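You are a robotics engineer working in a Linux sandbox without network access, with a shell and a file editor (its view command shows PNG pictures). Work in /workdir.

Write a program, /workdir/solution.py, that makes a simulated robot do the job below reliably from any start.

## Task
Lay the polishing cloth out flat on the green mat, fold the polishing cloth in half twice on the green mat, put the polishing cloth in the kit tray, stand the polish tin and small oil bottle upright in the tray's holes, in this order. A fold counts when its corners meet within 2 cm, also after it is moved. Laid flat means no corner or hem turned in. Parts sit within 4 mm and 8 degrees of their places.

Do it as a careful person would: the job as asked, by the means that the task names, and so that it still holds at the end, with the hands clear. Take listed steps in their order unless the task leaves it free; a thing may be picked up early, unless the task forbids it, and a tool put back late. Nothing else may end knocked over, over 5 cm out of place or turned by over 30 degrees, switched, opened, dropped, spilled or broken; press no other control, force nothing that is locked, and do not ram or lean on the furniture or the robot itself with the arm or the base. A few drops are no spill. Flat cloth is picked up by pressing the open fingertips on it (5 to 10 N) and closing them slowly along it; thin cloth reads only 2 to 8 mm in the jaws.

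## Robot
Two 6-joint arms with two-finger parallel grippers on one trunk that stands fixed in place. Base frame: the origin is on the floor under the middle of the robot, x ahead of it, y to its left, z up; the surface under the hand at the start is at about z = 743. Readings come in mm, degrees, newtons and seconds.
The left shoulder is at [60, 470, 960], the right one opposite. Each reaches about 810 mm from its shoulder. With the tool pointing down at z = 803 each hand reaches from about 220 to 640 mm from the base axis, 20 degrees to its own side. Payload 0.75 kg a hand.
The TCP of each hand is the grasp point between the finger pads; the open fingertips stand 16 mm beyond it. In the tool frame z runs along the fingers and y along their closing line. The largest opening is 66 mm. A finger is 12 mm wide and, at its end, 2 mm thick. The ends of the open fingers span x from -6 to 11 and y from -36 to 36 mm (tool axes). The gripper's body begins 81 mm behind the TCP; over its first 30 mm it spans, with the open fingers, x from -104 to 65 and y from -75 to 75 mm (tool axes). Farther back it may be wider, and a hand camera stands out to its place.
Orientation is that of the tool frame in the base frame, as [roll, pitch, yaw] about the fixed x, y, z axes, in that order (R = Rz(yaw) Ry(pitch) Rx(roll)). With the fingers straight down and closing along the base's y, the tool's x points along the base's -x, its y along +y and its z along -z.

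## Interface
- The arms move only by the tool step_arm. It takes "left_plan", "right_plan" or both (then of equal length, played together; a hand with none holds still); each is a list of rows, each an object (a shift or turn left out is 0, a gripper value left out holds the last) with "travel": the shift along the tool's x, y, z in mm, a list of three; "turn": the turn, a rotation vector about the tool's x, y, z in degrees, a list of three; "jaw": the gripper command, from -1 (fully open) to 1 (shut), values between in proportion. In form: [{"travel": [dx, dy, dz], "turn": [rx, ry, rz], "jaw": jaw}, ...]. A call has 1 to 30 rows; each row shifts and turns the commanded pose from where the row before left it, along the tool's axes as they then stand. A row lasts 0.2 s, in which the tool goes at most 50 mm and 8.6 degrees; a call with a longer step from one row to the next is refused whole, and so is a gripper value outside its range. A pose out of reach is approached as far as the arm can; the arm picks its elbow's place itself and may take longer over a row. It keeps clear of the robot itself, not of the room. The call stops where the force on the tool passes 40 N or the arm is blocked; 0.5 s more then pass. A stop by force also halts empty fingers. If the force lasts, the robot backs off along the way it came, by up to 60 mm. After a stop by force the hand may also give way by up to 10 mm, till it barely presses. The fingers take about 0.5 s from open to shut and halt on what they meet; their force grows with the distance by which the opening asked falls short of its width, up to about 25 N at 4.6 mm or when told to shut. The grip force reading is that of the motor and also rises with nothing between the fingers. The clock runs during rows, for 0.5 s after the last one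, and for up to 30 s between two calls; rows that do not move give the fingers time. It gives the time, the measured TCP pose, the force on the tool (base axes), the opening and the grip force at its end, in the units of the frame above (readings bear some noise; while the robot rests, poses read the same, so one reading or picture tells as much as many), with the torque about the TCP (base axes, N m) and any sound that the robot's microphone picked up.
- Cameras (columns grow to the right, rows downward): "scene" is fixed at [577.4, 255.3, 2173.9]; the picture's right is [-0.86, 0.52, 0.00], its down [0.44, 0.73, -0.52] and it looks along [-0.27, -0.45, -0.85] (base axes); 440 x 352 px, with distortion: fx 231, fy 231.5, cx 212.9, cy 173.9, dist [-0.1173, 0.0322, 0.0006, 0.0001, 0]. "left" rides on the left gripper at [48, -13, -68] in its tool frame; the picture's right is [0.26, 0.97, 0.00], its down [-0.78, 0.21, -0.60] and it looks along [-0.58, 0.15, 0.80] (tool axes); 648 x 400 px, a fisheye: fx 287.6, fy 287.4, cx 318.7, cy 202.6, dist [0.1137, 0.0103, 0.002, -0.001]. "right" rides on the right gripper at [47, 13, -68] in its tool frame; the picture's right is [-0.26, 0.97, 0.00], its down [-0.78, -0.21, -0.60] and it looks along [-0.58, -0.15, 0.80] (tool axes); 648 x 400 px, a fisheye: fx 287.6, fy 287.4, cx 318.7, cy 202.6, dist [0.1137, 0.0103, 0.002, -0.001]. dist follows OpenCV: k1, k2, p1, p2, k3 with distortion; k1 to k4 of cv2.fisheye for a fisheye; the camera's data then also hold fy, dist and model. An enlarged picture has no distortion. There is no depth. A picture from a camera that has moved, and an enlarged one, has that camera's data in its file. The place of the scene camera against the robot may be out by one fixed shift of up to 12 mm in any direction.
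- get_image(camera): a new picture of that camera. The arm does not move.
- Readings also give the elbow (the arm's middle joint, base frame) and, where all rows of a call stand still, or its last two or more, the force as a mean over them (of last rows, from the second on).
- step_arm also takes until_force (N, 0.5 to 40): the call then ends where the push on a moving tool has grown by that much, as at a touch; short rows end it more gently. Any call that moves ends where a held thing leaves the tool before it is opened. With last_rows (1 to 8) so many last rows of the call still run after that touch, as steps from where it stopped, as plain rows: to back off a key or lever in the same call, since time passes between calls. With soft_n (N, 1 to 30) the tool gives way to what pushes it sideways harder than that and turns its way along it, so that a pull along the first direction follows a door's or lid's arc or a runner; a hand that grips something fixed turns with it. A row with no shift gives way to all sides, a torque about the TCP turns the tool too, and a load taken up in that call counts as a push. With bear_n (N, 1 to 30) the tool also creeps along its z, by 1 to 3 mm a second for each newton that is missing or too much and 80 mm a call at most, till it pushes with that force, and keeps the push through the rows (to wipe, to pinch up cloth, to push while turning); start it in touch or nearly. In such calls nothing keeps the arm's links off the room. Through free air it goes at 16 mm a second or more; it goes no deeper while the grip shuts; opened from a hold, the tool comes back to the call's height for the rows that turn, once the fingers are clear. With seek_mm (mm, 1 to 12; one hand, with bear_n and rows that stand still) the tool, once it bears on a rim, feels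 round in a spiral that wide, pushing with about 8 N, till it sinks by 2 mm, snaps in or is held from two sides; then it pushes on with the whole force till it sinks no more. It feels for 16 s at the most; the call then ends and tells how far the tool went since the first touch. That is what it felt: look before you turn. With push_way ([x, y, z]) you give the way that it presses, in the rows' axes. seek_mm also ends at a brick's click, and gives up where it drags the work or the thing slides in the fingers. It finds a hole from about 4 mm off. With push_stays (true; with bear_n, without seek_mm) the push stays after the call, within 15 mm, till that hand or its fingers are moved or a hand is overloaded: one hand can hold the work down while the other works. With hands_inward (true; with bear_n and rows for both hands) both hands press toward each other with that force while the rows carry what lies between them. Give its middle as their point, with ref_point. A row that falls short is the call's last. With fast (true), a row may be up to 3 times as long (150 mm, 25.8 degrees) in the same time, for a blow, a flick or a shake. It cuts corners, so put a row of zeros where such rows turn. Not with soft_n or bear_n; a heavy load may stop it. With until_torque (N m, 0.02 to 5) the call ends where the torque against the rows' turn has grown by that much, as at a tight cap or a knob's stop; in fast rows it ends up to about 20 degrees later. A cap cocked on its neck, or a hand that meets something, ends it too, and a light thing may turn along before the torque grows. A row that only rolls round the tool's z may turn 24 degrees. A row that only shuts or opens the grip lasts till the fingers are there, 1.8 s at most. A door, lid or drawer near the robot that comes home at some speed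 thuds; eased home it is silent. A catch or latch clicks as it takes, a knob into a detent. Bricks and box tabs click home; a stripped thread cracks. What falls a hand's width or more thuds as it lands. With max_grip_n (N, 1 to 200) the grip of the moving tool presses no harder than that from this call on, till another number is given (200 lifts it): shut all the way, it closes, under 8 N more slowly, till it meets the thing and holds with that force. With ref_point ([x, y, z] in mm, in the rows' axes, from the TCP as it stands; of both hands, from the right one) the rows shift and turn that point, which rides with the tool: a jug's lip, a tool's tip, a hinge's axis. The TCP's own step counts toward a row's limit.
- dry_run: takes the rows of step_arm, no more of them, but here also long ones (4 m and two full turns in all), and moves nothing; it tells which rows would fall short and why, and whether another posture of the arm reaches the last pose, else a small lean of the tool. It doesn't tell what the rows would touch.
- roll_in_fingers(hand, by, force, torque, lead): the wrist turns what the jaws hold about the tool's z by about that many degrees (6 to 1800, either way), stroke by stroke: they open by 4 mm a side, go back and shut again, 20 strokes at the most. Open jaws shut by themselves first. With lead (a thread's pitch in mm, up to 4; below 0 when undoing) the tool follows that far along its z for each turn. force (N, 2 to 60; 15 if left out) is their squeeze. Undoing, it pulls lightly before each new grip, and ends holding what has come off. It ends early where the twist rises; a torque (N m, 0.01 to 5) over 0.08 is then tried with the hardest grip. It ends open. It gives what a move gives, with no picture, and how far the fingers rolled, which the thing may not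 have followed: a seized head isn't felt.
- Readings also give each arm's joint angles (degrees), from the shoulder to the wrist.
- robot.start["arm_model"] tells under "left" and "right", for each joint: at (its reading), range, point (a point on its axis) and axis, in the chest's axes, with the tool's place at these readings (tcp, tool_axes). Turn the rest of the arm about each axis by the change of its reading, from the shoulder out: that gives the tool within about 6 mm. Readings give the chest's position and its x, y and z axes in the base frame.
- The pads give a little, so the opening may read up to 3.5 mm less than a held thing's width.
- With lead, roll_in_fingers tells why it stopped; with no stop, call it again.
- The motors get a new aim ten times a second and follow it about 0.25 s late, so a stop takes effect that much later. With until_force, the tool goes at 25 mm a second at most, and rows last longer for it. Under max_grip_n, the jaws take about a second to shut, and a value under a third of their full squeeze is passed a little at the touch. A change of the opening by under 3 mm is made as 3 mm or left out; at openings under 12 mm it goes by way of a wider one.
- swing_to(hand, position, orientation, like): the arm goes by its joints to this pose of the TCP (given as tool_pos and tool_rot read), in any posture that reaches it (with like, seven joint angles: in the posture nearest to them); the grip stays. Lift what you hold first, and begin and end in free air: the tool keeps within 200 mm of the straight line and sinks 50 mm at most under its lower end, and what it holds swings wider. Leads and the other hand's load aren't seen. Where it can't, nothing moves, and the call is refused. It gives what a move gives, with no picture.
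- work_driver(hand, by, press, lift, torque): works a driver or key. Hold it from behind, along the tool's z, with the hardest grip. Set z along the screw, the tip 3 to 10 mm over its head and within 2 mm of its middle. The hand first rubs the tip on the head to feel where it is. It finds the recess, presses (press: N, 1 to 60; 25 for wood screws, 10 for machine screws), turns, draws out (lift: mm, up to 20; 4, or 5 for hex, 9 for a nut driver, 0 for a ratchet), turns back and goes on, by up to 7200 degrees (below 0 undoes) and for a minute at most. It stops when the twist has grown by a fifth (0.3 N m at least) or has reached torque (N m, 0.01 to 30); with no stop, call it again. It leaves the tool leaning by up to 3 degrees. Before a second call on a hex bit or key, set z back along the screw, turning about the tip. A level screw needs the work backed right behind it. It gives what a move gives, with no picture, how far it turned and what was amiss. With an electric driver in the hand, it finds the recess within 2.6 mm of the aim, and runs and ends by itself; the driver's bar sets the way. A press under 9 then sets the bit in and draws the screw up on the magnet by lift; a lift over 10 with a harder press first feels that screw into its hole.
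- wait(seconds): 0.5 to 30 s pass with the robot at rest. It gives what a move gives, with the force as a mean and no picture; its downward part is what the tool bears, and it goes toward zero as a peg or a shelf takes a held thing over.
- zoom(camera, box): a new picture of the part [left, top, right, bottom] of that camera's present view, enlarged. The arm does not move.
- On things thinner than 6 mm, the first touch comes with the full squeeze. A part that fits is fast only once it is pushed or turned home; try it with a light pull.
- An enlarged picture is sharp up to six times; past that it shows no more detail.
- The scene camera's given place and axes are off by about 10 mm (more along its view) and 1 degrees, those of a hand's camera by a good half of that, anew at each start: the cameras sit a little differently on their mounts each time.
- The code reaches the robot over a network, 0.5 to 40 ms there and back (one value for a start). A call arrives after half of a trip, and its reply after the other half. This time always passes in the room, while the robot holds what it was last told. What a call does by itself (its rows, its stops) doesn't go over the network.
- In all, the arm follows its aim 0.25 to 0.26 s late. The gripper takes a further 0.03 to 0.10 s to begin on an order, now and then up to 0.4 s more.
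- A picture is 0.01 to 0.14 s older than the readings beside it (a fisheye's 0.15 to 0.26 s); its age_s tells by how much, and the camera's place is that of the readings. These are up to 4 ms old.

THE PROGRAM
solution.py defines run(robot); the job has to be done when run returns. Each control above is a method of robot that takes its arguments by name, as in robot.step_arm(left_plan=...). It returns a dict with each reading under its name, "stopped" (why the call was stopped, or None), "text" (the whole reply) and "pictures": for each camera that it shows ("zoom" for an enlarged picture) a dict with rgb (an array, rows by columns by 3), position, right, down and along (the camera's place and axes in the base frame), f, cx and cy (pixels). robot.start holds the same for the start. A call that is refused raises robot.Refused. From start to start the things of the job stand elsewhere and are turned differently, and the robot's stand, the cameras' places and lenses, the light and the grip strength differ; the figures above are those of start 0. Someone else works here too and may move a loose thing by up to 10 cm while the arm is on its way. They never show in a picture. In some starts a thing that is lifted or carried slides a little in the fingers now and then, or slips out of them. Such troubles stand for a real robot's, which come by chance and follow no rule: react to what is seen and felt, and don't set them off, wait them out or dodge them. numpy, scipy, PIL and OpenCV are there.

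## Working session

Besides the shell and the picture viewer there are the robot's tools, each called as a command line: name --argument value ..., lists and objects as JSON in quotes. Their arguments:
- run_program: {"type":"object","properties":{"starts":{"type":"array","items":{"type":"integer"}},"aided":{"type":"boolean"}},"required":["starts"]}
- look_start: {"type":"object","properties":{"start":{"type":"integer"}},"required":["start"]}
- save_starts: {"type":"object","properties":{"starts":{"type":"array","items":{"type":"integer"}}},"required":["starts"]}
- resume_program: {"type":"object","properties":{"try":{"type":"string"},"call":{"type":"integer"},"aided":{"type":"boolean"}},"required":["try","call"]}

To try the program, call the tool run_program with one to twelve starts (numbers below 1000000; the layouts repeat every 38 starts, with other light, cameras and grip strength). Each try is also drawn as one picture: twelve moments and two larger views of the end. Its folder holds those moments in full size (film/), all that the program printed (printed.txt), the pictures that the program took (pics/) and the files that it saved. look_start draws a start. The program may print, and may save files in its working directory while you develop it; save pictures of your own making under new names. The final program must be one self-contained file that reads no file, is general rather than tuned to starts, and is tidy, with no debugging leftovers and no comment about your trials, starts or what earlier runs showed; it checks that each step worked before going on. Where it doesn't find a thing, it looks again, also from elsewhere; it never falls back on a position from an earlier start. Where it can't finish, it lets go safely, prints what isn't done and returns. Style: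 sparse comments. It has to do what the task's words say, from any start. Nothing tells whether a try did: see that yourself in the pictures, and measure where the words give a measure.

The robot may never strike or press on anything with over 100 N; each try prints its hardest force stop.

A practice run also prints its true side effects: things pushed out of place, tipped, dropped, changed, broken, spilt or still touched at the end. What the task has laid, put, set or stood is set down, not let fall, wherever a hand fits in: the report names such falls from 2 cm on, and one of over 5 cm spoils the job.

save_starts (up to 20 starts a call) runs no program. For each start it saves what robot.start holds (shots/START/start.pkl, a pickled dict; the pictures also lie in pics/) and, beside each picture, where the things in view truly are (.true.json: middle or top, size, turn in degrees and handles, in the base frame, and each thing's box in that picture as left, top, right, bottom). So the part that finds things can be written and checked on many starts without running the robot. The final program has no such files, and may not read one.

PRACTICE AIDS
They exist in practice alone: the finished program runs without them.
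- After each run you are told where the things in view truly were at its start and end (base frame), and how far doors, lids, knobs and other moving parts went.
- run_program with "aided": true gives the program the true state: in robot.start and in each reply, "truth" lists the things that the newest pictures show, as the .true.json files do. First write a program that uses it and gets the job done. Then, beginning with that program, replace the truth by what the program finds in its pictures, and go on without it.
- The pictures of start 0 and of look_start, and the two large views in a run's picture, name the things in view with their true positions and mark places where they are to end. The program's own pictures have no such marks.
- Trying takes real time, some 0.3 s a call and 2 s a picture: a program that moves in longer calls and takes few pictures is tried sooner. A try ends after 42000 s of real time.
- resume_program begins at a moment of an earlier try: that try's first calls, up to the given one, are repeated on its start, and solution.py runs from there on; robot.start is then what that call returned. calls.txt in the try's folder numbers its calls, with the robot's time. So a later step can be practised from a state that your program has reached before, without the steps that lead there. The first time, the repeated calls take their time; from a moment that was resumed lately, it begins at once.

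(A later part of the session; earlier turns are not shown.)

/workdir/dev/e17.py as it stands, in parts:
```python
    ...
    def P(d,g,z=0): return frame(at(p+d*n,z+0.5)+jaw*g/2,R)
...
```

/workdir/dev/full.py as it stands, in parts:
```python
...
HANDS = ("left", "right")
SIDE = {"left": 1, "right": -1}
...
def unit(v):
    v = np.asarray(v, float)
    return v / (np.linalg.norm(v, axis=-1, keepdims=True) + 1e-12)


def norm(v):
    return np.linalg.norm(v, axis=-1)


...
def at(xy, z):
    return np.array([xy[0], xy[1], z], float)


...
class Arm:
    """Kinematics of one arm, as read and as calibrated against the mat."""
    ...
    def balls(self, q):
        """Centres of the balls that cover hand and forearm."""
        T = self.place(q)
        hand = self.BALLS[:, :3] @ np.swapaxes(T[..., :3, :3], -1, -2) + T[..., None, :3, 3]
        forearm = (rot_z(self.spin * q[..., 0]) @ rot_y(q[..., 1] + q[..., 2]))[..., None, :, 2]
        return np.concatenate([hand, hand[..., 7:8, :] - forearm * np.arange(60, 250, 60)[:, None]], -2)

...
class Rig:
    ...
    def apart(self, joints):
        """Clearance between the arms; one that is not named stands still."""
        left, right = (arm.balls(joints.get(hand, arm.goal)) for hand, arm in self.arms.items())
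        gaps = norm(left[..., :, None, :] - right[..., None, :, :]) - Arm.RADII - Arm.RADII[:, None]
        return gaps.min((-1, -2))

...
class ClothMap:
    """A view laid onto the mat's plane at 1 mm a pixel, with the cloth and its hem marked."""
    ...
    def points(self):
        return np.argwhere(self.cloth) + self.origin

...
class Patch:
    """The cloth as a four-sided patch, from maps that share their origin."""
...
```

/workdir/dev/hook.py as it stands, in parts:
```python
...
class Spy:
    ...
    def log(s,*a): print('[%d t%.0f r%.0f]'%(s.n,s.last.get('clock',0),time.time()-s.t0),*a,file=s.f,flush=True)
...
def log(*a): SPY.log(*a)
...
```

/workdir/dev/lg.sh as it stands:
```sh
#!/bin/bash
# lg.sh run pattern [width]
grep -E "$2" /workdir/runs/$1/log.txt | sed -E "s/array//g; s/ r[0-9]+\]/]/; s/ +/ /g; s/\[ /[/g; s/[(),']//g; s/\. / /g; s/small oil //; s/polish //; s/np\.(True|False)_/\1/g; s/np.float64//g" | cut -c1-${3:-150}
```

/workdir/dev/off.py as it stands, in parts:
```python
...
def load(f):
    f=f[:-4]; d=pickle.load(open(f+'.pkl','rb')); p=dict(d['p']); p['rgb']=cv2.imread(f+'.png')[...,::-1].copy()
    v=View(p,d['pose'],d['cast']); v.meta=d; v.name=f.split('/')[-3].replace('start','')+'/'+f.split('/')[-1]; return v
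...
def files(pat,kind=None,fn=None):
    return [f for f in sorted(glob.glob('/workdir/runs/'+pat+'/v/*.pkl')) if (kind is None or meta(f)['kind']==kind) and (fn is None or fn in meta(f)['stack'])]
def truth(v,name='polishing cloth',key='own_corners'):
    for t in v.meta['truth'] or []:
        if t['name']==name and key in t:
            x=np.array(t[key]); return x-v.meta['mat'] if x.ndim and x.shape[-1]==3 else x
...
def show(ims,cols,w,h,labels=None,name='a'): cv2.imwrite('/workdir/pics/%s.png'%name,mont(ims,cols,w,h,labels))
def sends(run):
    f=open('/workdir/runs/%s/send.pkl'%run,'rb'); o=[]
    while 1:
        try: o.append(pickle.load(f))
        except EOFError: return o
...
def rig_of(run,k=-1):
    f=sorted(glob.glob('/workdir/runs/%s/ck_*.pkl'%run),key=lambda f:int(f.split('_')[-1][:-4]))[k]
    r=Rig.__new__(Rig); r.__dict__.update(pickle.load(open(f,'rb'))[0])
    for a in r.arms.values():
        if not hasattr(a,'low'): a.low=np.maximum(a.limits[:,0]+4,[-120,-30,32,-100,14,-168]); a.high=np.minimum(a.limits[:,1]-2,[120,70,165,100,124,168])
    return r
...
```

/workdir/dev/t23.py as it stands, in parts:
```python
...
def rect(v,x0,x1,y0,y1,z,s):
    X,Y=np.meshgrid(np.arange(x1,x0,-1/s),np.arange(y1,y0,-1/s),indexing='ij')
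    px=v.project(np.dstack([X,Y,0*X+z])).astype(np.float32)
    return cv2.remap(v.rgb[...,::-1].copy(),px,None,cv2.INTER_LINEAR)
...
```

```bash
cd /workdir; cat dev/e14.py | cut -c1-260; ls runs | awk -F_ '{a[$1]=a[$1]" "$2} END{for(k in a) print k, a[k]}' | sort | sed 's/start//g'; for s in 1 2 7 10 20 25; do echo == $s; bash dev/lg.sh 030_start$s 'CHECK|patch|jaws|pinch' 230 | awk '/CHECKPOINT flat/{f=1; print last} {last=$0} f&&n<8{ if($0!~/CHECK/) print; n++}' | sed -n '1p;3p;5,7p'; done
```

```text
@guarded
def run(robot):
    rig=begin(robot); R=np.random.default_rng(1); D=[]; Rig.FRICTION=np.zeros(6)
    X={h:np.r_[a.target[:3,3],0,0] for h,a in rig.arms.items()}; q0={h:a.joints for h,a in rig.arms.items()}
    for i in range(150):
        sc=[200,40,6,3,12][i%5]
        for _ in range(500):
            Y={h:X[h]+R.normal(size=5)*sc*np.array([1,1,.7,.15,.08])*(R.random(5)<(.7 if sc<100 else 2)) for h in HANDS}
            P={h:along([rig.arms[h].target,hand_pose(Y[h][:3],*Y[h][3:])],np.linspace(.1,1,10)) for h in HANDS}
            if all(130<y[2]<450 and abs(y[0])<250 and abs(y[1])<450 for y in Y.values()) and rig.feasible(P,-4).all(): break
        else: continue
        X=Y; v=R.choice([30,80,150]) if sc<100 else 150; Rig.feasible=_feas; rig.move({h:T[-1] for h,T in P.items()},v,ease=bool(i%2))
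        q1={h:a.joints for h,a in rig.arms.items()}
        if i%3==0: rig.pause()
        D.append((v,q1,{h:a.joints for h,a in rig.arms.items()}))
    pickle.dump((q0,D),open('k.pkl','wb')); checkpoint(rig,'x')
Rig.feasible=_feas
003  1
004  0
005  0 2 7 9
006  0 11 9
007  0 11 14 16 7 9
008  0 1 11 18 2 25 26 3 4 5 7 9
009  0 1 18 25 26 3 4 5 7
010  4
011  4
012  4
013  0 1 18 2 25 26 3 5 7 9
014  4
015  4
016  4
017  4
018  4
019  4
020  4
021  4
022  4
023  4
024  0 12 17 18 20 27 29 3 33 36 6 8
025  17 18 3 33
026  0 33 8
027  0 1 18 2 25 26 3 5 7 9
028  0
029  0 1 18 2 25 3 5 6
030  1 10 18 2 20 25 6 7
031  10
032  10
033  10
034  10
== 1
[178 t313] patch u1.00 [326 325 326 327.] b [2 11 4 1.] r9 s9 a1.00 [100 97 100 100.] [[207 121 1] [202 -194 1] [-111 -213 1] [-119 111 3]] 0.99
[183 t327] jaws [l [1.6 2.4 -0.2] [1 0 15.] 1.4 r [0  -0.3 -0.6] [0 1 14.] 2.6]
[185 t329] pinch True [1.0 2.6] [l [45 111 1] -89 0 r [50 -198 1] 90 0]
[203 t352] patch u11.77 [161 324 172 329.] b [0 7 4 10.] r7 s10 a0.51 [100 99 99 2.] [[85 150 1] [65 -166 3] [71 -167 1] [42 157 3]] 0.5
== 2
[124 t188] patch u0.69 [323 329 321 321.] b [0 2 7 1.] r7 s5 a0.99 [100 100 100 97.] [[-173 123 5] [-174 -186 17] [144 -200 1] [143 119 8]] 0.97
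[129 t198] jaws [l [-1.6 -1.1 -0.8] [1 -1 14.] 0.0 r [2.3 -0.4 1.2] [-2 -1 15.] 2.0]
[134 t203] jaws [l [-0.4 -0.9 -0.4] [-4 4 11.] 26.0]
[135 t210] jaws [l [-0.6 -1.2 -0.4] [-3 3 12.] 2.0]
[136 t211] jaws [l [-0.4 -1.2 -0.1] [-3 4 5.] 1.7]
== 7
[71 t107] patch u0.88 [318 320 324 324.] b [5 5 1 10.] r7 s7 a0.98 [100 100 100 99.] [[195 194 3] [194 -128 1] [-114 -140 7] [-121 169 1]] 0.97
[76 t120] jaws [l [1.1 2.4 0.1] [-3 3 14.] 1.5 r [-1.9 -0.5 -0.8] [-2 -0 14.] 2.3]
[78 t121] pinch True [1.5 2.3] [l [33 179 1] -88 0 r [39 -128 1] 91 0]
[92 t143] patch u11.92 [159 332 166 328.] b [1 4 2 2.] r4 s9 a0.51 [100 100 100 4.] [[78 156 12] [70 -167 15] [72 -173 10] [62 142 6]] 0.5
== 10
[58 t88] patch u0.75 [323 316 325 324.] b [1 3 2 5.] r6 s6 a0.98 [97 100 100 99.] [[215 183 3] [204 -135 2] [-116 -142 1] [-105 172 1]] 0.98
[65 t100] jaws [l [0  -0.1 0 ] [3 -2 2.] 11.8 r [-0.3 -0.1 0.2] [-4 -1 1.] 13.0]
[67 t102] jaws [l [0  -0.2 -0 ] [0 0 2.] 1.8 r [0.4 0.1 -0 ] [3 2 2.] 0.0]
[71 t106] jaws [r [2.1 1.4 0.8] [-3 -4 12.] 25.9]
[72 t114] jaws [r [0.2 2.6 0.9] [-1 -1 13.] 2.9]
== 20
[58 t96] patch u0.47 [325 320 322 325.] b [1 2 1 4.] r5 s6 a0.99 [100 100 100 100.] [[155 127 3] [168 -189 4] [-152 -220 4] [-162 95 1]] 0.97
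[65 t107] jaws [l [0.1 0.3 0.3] [-1 1 1.] 14.0 r [0.2 1.5 1.7] [-3 -4 1.] 2.0]
[67 t109] jaws [l [0.1 0.3 0.1] [-3 1 1.] 2.3 r [-0.3 0.8 0.3] [-2 -2 0.] 0.0]
[71 t113] jaws [r [1.1 2.3 -0.9] [2 -0 12.] 26.1]
[72 t120] jaws [r [0.1 2.5 -1.3] [-2 -2 11.] 2.3]
== 25
[93 t150] patch u0.74 [323 324 326 321.] b [8 1 4 2.] r7 s8 a0.99 [99 100 100 100.] [[-205 119 3] [118 123 3] [128 -195 1] [-190 -193 8]] 0.98
[98 t163] jaws [l [0.2 0  0.6] [-0 -0 14.] 2.2 r [0.4 -0.8 0.4] [1 2 14.] 2.2]
[100 t164] pinch True [2.2 2.2] [l [-42 118 1] -88 0 r [-34 -189 1] 91 0]
[114 t186] patch u11.86 [164 329 160 327.] b [1 3 5 2.] r3 s7 a0.51 [100 100 100 3.] [[-33 155 1] [-30 151 3] [-28 -173 8] [-38 -161 7]] 0.49
```

```bash
cd /workdir; python3 dev/sp.py '030_start1,030_start10,030_start25' | cut -c1-900; ls runs/030_start1/v | tail -24 | grep png | tr '\n' ' '; cat dev/t23.py; cat mont.py; python3 - <<'P'
import pickle
d=pickle.load(open('/workdir/runs/030_start1/v/'+sorted(__import__('os').listdir('/workdir/runs/030_start1/v'))[-2],'rb'))
print([t for t in d['truth'] if 'cloth' in t['name']])
P
```

```text
1: <38 a0.28> p[1.9 1.9] lay168/168 <64 a0.63> p[2.6 1.8] lay272/273 <92 a0.97 u1.6> p[1.9 1.4] layFAIL292/295 <116 a1.00 u0.7> p[1.6 1.3] lay260/258 <151 a0.96> p[1.9 1.6] lay292/298 <178 a1.00 u1.0> p[1.0 2.6] fold <203 [161 324 172 329] b [0 7 4 10] r7 s10 a0.51 [100 99 99 2]  MIS [43, 6]> p[3.2 3.5] fold <237 [170 172 166 176] b [3 8 15 10] r11 s13 a0.27 [0 98 99 3]  MIS 30> p[65.9 3.5] pack <262 [236 230 239 234] b [3 2 3 3] r41 s55 a0.43 [100 100 100 100]  MIS [40, 6]> t470
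10: <34 a0.27> p[1.6 1.6] lay296/300 <58 a0.98 u0.8> p[1.8 2.9] fold <88 [161 328 162 325] b [7 2 5 2] r8 s9 a0.50 [99 100 100 1]  MIS [18, 11]> p[1.6 1.8] fold <113 [153 234 198 168] b [7 1 26 8] r17 s25 a0.32 [100 98 16 4]  MIS 177> p[65.7 1.9] pack <138 [227 212 228 213] b [2 2 2 1] r32 s64 a0.38 [100 100 100 100]  MIS 176> t232
25: <38 a0.25> p[1.5 1.9] lay136/169 <67 a0.57> p[1.9 1.9] lay224/220 <93 a0.99 u0.7> p[2.2 2.2] fold <114 [164 329 160 327] b [1 3 5 2] r3 s7 a0.51 [100 100 100 3]  MIS [5, 15]> p[2.2 2.2] fold <145 [322 261 322 261] b [1 1 132 32] r118 s123 a0.38 [86 100 96 14]  MIS 189> p[65.9 2.2] pack <170 [226 161 223 228] b [2 2 35 11] r50 s47 a0.32 [100 100 100 98]  MIS 167> t298
0230_left.png 0231_right.png 0234_left.png 0235_right.png 0236_left.png 0237_right.png 0241_right.png 0242_right.png 0257_right.png 0258_right.png 0261_right.png 0262_right.png from off import *
def rect(v,x0,x1,y0,y1,z,s):
    X,Y=np.meshgrid(np.arange(x1,x0,-1/s),np.arange(y1,y0,-1/s),indexing='ij')
    px=v.project(np.dstack([X,Y,0*X+z])).astype(np.float32)
    return cv2.remap(v.rgb[...,::-1].copy(),px,None,cv2.INTER_LINEAR)
if __name__=='__main__':
  ims=[];lab=[]
  for s in (0,18,3,20):
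    F=[f for f in files('024_start%d'%s,'zoom') if 'right' in f]
    for f in F:
        v=load(f); S=2; im=rect(v,25,125,-510,-260,27,S)
        P=lambda x,y:(int((-260-y)*S*16),int((125-x)*S*16))
        for x,y in((115,-269),(115,-501),(31,-275),(31,-495)): cv2.circle(im,P(x,y),40,(0,0,255),1,cv2.LINE_AA,4)
        for x,y,r in((73,-385+73,29.5),(73,-385-79,18)):
            for a in range(0,360,30): cv2.circle(im,P(*(np.array([x,y])+r*heading(a))),12,(255,0,0),-1,cv2.LINE_AA,4)
        ims.append(im); lab.append(v.name)
  show(ims,3,500,200,lab)
import pickle, numpy as np, cv2, sys
def mont(ims, cols, w, h, labels=None):
    rows=(len(ims)+cols-1)//cols
    out=np.zeros((rows*h,cols*w,3),np.uint8)
    for i,im in enumerate(ims):
        s=min(w/im.shape[1],h/im.shape[0])
        r=cv2.resize(im,(int(im.shape[1]*s),int(im.shape[0]*s)),interpolation=cv2.INTER_AREA if s<1 else cv2.INTER_CUBIC)
        y,x=(i//cols)*h,(i%cols)*w
        out[y:y+r.shape[0],x:x+r.shape[1]]=r
        if labels: cv2.putText(out,str(labels[i]),(x+3,y+14),0,0.5,(255,0,255),1,cv2.LINE_AA)
    return out
if __name__=='__main__':
    S=[pickle.load(open(f'shots/{i}/start.pkl','rb')) for i in range(38)]
    cv2.imwrite('pics/m_scene0.png',mont([s['pictures']['scene']['rgb'][...,::-1] for s in S[:20]],5,400,300,list(range(20))))
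    cv2.imwrite('pics/m_scene1.png',mont([s['pictures']['scene']['rgb'][...,::-1] for s in S[20:]],5,400,300,list(range(20,38))))
    cv2.imwrite('pics/m_right0.png',mont([s['pictures']['right']['rgb'][...,::-1] for s in S[:20]],5,400,260,list(range(20))))
[{'name': 'polishing cloth', 'centre': [308.0, -298.0, 751.0], 'corners': [[381.0, -379.0, 746.0], [391.0, -221.0, 746.0], [229.0, -219.0, 746.0], [227.0, -378.0, 762.0]], 'top_z': 771.0, 'own_corners': [[397.0, -356.0, 746.0], [375.0, -379.0, 748.0], [381.0, -379.0, 746.0], [364.0, -380.0, 746.0]], 'lies_open': 0.26}]
```

```bash
cd /workdir/dev; cat > t40.py <<'P'
# t40.py cols w h run:n[,n..] ...  raw views
from off import *
ims=[];lab=[]
for a in sys.argv[4:]:
    r,ns=a.split(':')
    for n in ns.split(','):
        for f in glob.glob('/workdir/runs/%s/[vs]/%04d_*.png'%(r,int(n))):
            im=cv2.imread(f); ims.append(im); lab.append(r.replace('start','')+'/'+os.path.basename(f)[:-4])
show(ims,*map(int,sys.argv[1:4]),lab)
P
python3 t40.py 3 480 330 030_start1:177,202,203,236,237,262
```

```text
(no output)
```

View /workdir/pics/a.png

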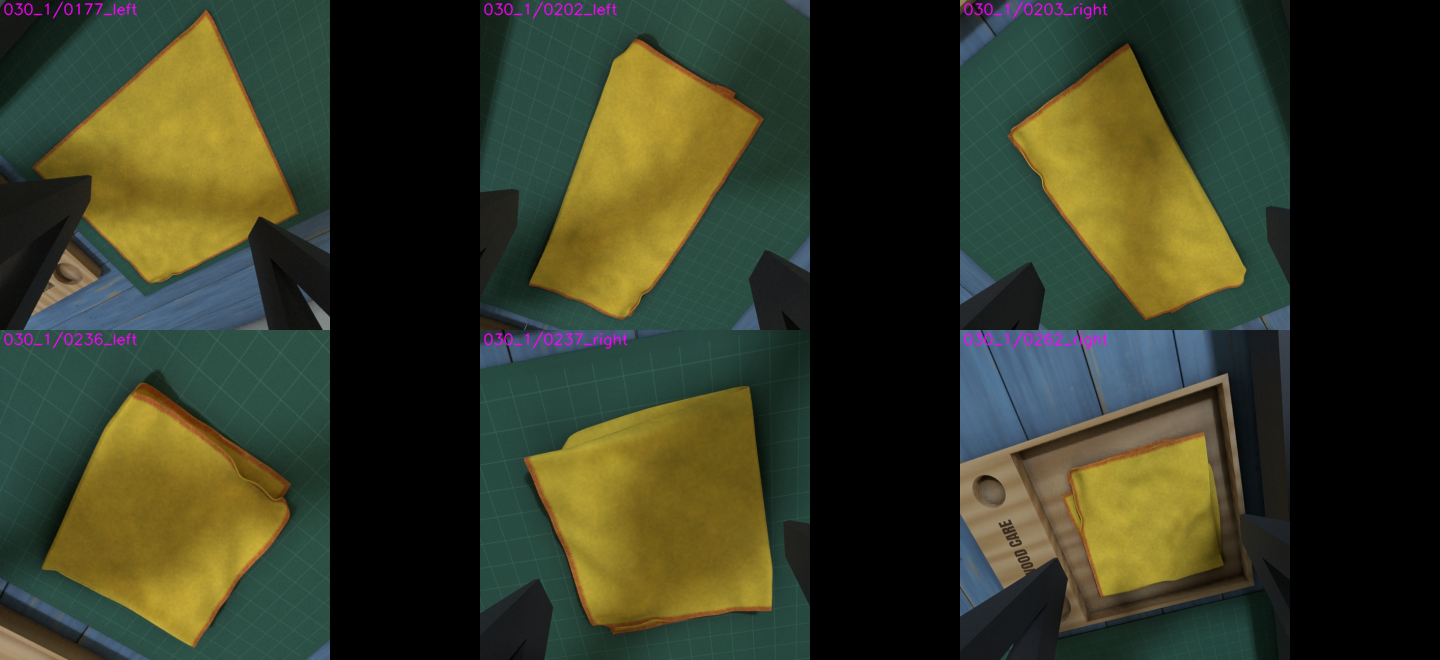

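```bash
cd /workdir/dev; cat > t41.py <<'P'
# corners after lay-outs: crops sorted by the pinch's distance from the corner
from off import *
from t23 import rect
import re
rows=[]
for run in sorted(sum([glob.glob('/workdir/runs/'+p) for p in sys.argv[1].split(',')],[])):
    run=os.path.basename(run); S=sends(run); F=files(run,'zoom'); lay=None
    for l in open('/workdir/runs/%s/log.txt'%run):
        m=re.match(r'\[(\d+) .*\] lay_out \((np\.)?True',l)
        if m: lay=int(m[1])
        m=re.match(r'\[(\d+) .*\] patch u([\d.]+).* a(\d\.\d+)',l)
        if m and lay and float(m[3])>.9:
            n=int(m[1]); V=[load(f) for f in F if int(os.path.basename(f)[:4])<=n][-2:]; P=Patch([ClothMap(v) for v in V]); C=truth(V[1])
            for h,v in zip(HANDS,V):
                x=[x for x in S if x['h']==h and x['n']<=lay and 'carry' in x['by']][-1]['P'][:2,3]
                i=np.argmin(norm(P.corners-x)); c=P.corners[i]; t=C[np.argmin(norm(C[:,:2]-c))]; e=t-at(c+6*unit(P.centre-c),1)
                rows.append((abs((c-x)[1]),norm(e),rect(v,c[0]-15,c[0]+55,c[1]-50-SIDE[h]*35,c[1]+50-SIDE[h]*35,2,1.6)[:,::SIDE[h]].copy()))
        if m: lay=None
rows.sort(key=lambda r:r[0]); show([r[2] for r in rows],9,160,112,['%d e%d'%r[:2] for r in rows])
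P
python3 t41.py '02[789]*,030*'
```

```text
Traceback (most recent call last):
  File "/workdir/dev/t41.py", line 7, in <module>
    run=os.path.basename(run); S=sends(run); F=files(run,'zoom'); lay=None
                                 ~~~~~^^^^^
  File "/workdir/dev/off.py", line 20, in sends
    f=open('/workdir/runs/%s/send.pkl'%run,'rb'); o=[]
FileNotFoundError: [Errno 2] No such file or directory: '/workdir/runs/028_start0/send.pkl'
```

View /workdir/pics/a.png

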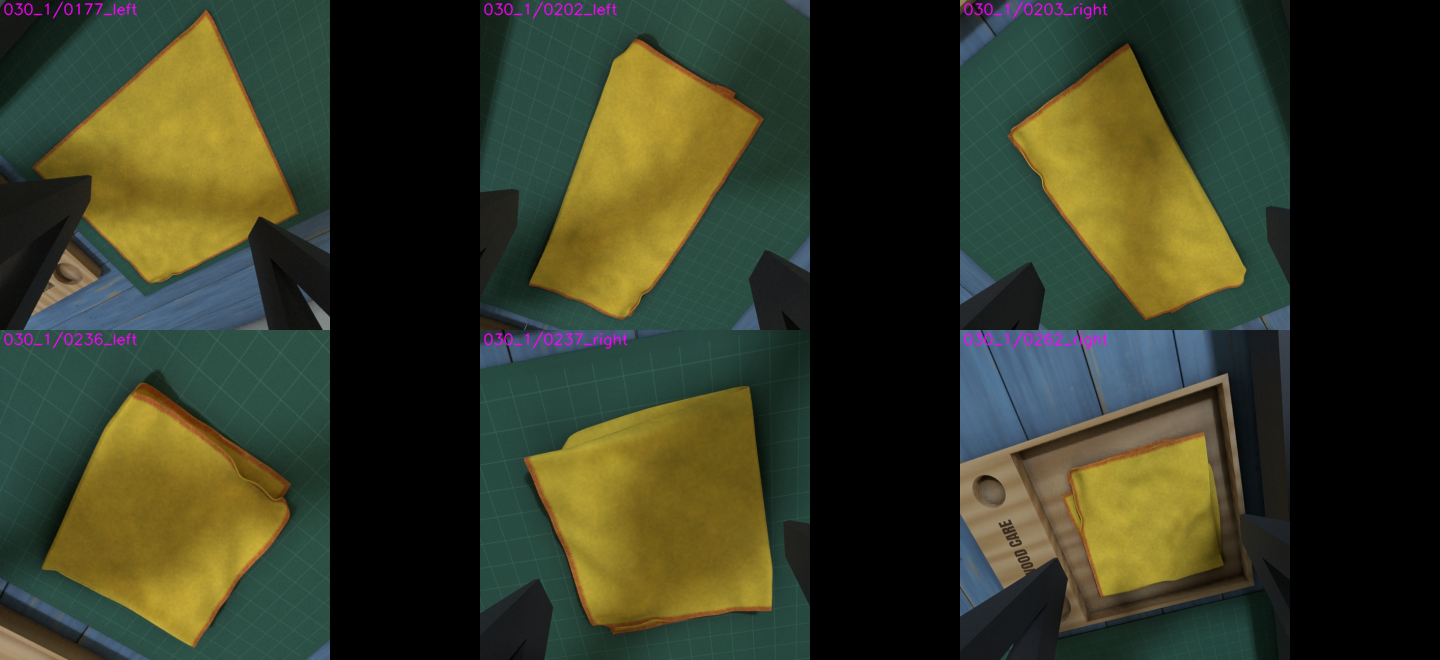

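```bash
cd /workdir/dev; python3 t41.py '02[79]*,030*' && echo ok
```

```text
ok
```

View /workdir/pics/a.png

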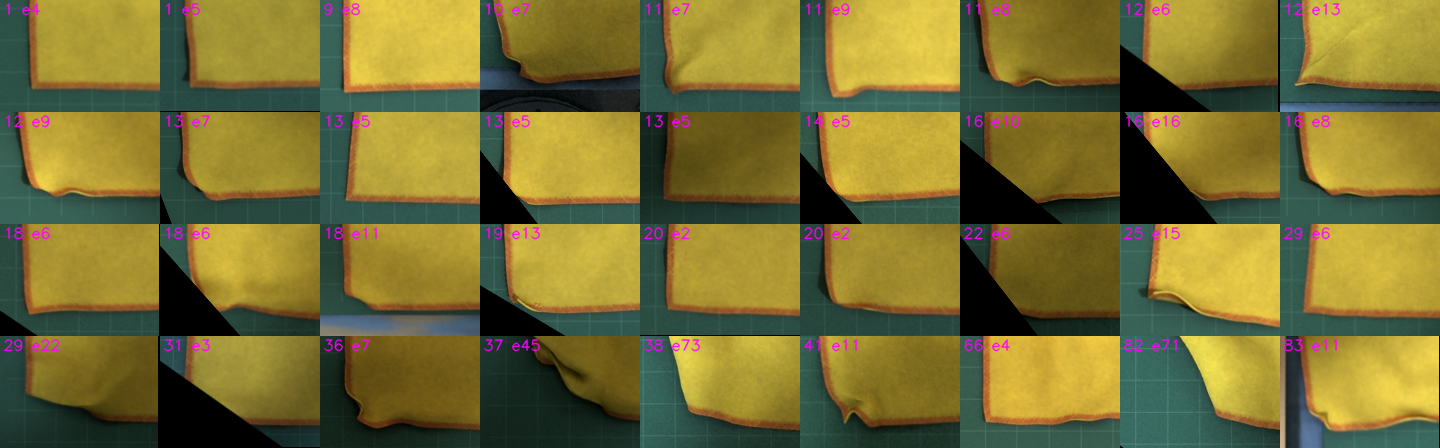

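```bash
cd /workdir/dev; grep -l "meet the other" ../runs/*/log.txt; grep -h "meet the other" ../runs/*/log.txt | cut -c1-170; python3 - <<'P'
from off import *
for run in sorted(glob.glob('/workdir/runs/030*')+glob.glob('/workdir/runs/029*')):
    run=os.path.basename(run)
    try: rig=rig_of(run)
    except Exception: continue
    S=sends(run); q={}; o=[]
    for n,g in itertools.groupby(S,key=lambda x:x['n']):
        g=list(g)
        for x in g: q[x['h']]=x['cmd']
        if len(q)==2:
            J={**q,**{x['h']:x['rows'] for x in g}}; a=rig.apart(J); i=np.argmin(a)
            L,R=(rig.arms[h].balls(J[h][i] if J[h].ndim>1 else J[h]) for h in HANDS); D=norm(L[:,None]-R)-Arm.RADII-Arm.RADII[:,None]
            o.append((int(a.min()),n,tuple(int(k) for k in np.unravel_index(D.argmin(),D.shape)),'STOP' if x['stop'] else ''))
    print(run,sorted(o)[:4])
P
```

```text
../runs/030_start20/log.txt
[105 t176 r463] STOP short  can: row 1 (row 1: the arm would meet the other arm; short by 13.0 mm and 1.0 degrees)
[107 t178 r473] STOP short  can: row 1 (row 1: the arm would meet the other arm; short by 19.0 mm and 2.0 degrees)
[109 t180 r485] STOP short  can: row 1 (row 1: the arm would meet the other arm; short by 19.0 mm and 2.0 degrees)
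[115 t185 r511] STOP short  can: row 1 (row 1: the arm would meet the other arm; short by 15.0 mm and 2.0 degrees)
[117 t187 r522] STOP short  can: row 1 (row 1: the arm would meet the other arm; short by 21.0 mm and 2.0 degrees)
[119 t190 r534] STOP short  can: row 1 (row 1: the arm would meet the other arm; short by 19.0 mm and 2.0 degrees)
029_start0 [(12, 48, (8, 9), ''), (16, 42, (8, 9), ''), (17, 49, (8, 9), ''), (18, 38, (8, 9), '')]
029_start1 [(10, 39, (8, 5), ''), (12, 45, (8, 5), ''), (13, 47, (8, 8), ''), (15, 40, (8, 5), '')]
029_start2 [(12, 129, (8, 4), ''), (13, 125, (8, 4), ''), (13, 128, (8, 4), ''), (15, 123, (8, 9), '')]
029_start3 [(22, 29, (5, 8), ''), (26, 83, (8, 4), ''), (29, 62, (8, 4), ''), (29, 63, (8, 4), '')]
029_start5 [(31, 39, (8, 8), ''), (36, 33, (8, 8), ''), (40, 67, (8, 8), ''), (52, 5, (5, 4), '')]
030_start1 [(8, 216, (10, 8), ''), (8, 217, (10, 8), ''), (13, 138, (8, 8), ''), (14, 46, (8, 8), '')]
030_start10 [(9, 92, (8, 9), ''), (9, 95, (8, 9), 'STOP'), (13, 89, (8, 9), ''), (13, 90, (8, 9), '')]
030_start2 [(0, 175, (9, 8), ''), (1, 180, (9, 8), ''), (2, 174, (9, 8), ''), (4, 167, (9, 8), '')]
030_start20 [(-7, 116, (10, 8), 'STOP'), (-4, 106, (10, 8), 'STOP'), (-1, 118, (10, 8), 'STOP'), (-1, 120, (10, 8), 'STOP')]
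030_start25 [(13, 119, (9, 8), ''), (13, 120, (9, 8), ''), (16, 118, (9, 8), ''), (17, 42, (9, 4), '')]
030_start7 [(4, 104, (8, 9), ''), (4, 107, (8, 9), ''), (6, 105, (8, 9), ''), (8, 97, (8, 9), '')]
```

```bash
cd /workdir/dev; python3 - <<'P'
from off import *
from t23 import rect
ims=[]
for run in('034_start10',):
    F=files(run,'zoom','survey'); print([os.path.basename(f) for f in F])
    for f in F[1::2]+F[-2:-1]:
        v=load(f); c=ClothMap(v).points(); c=(c.min(0)+c.max(0))/2; print(v.rgb.shape)
        ims.append(rect(v,c[0]-100,c[0]+100,c[1]-180,c[1]+180,2,2))
show(ims,2,720,400)
P
```

```text
['0156_left.pkl', '0157_right.pkl', '0249_left.pkl', '0250_right.pkl', '0316_left.pkl', '0317_right.pkl']
(648, 648, 3)
(648, 648, 3)
(648, 648, 3)
(648, 648, 3)
```

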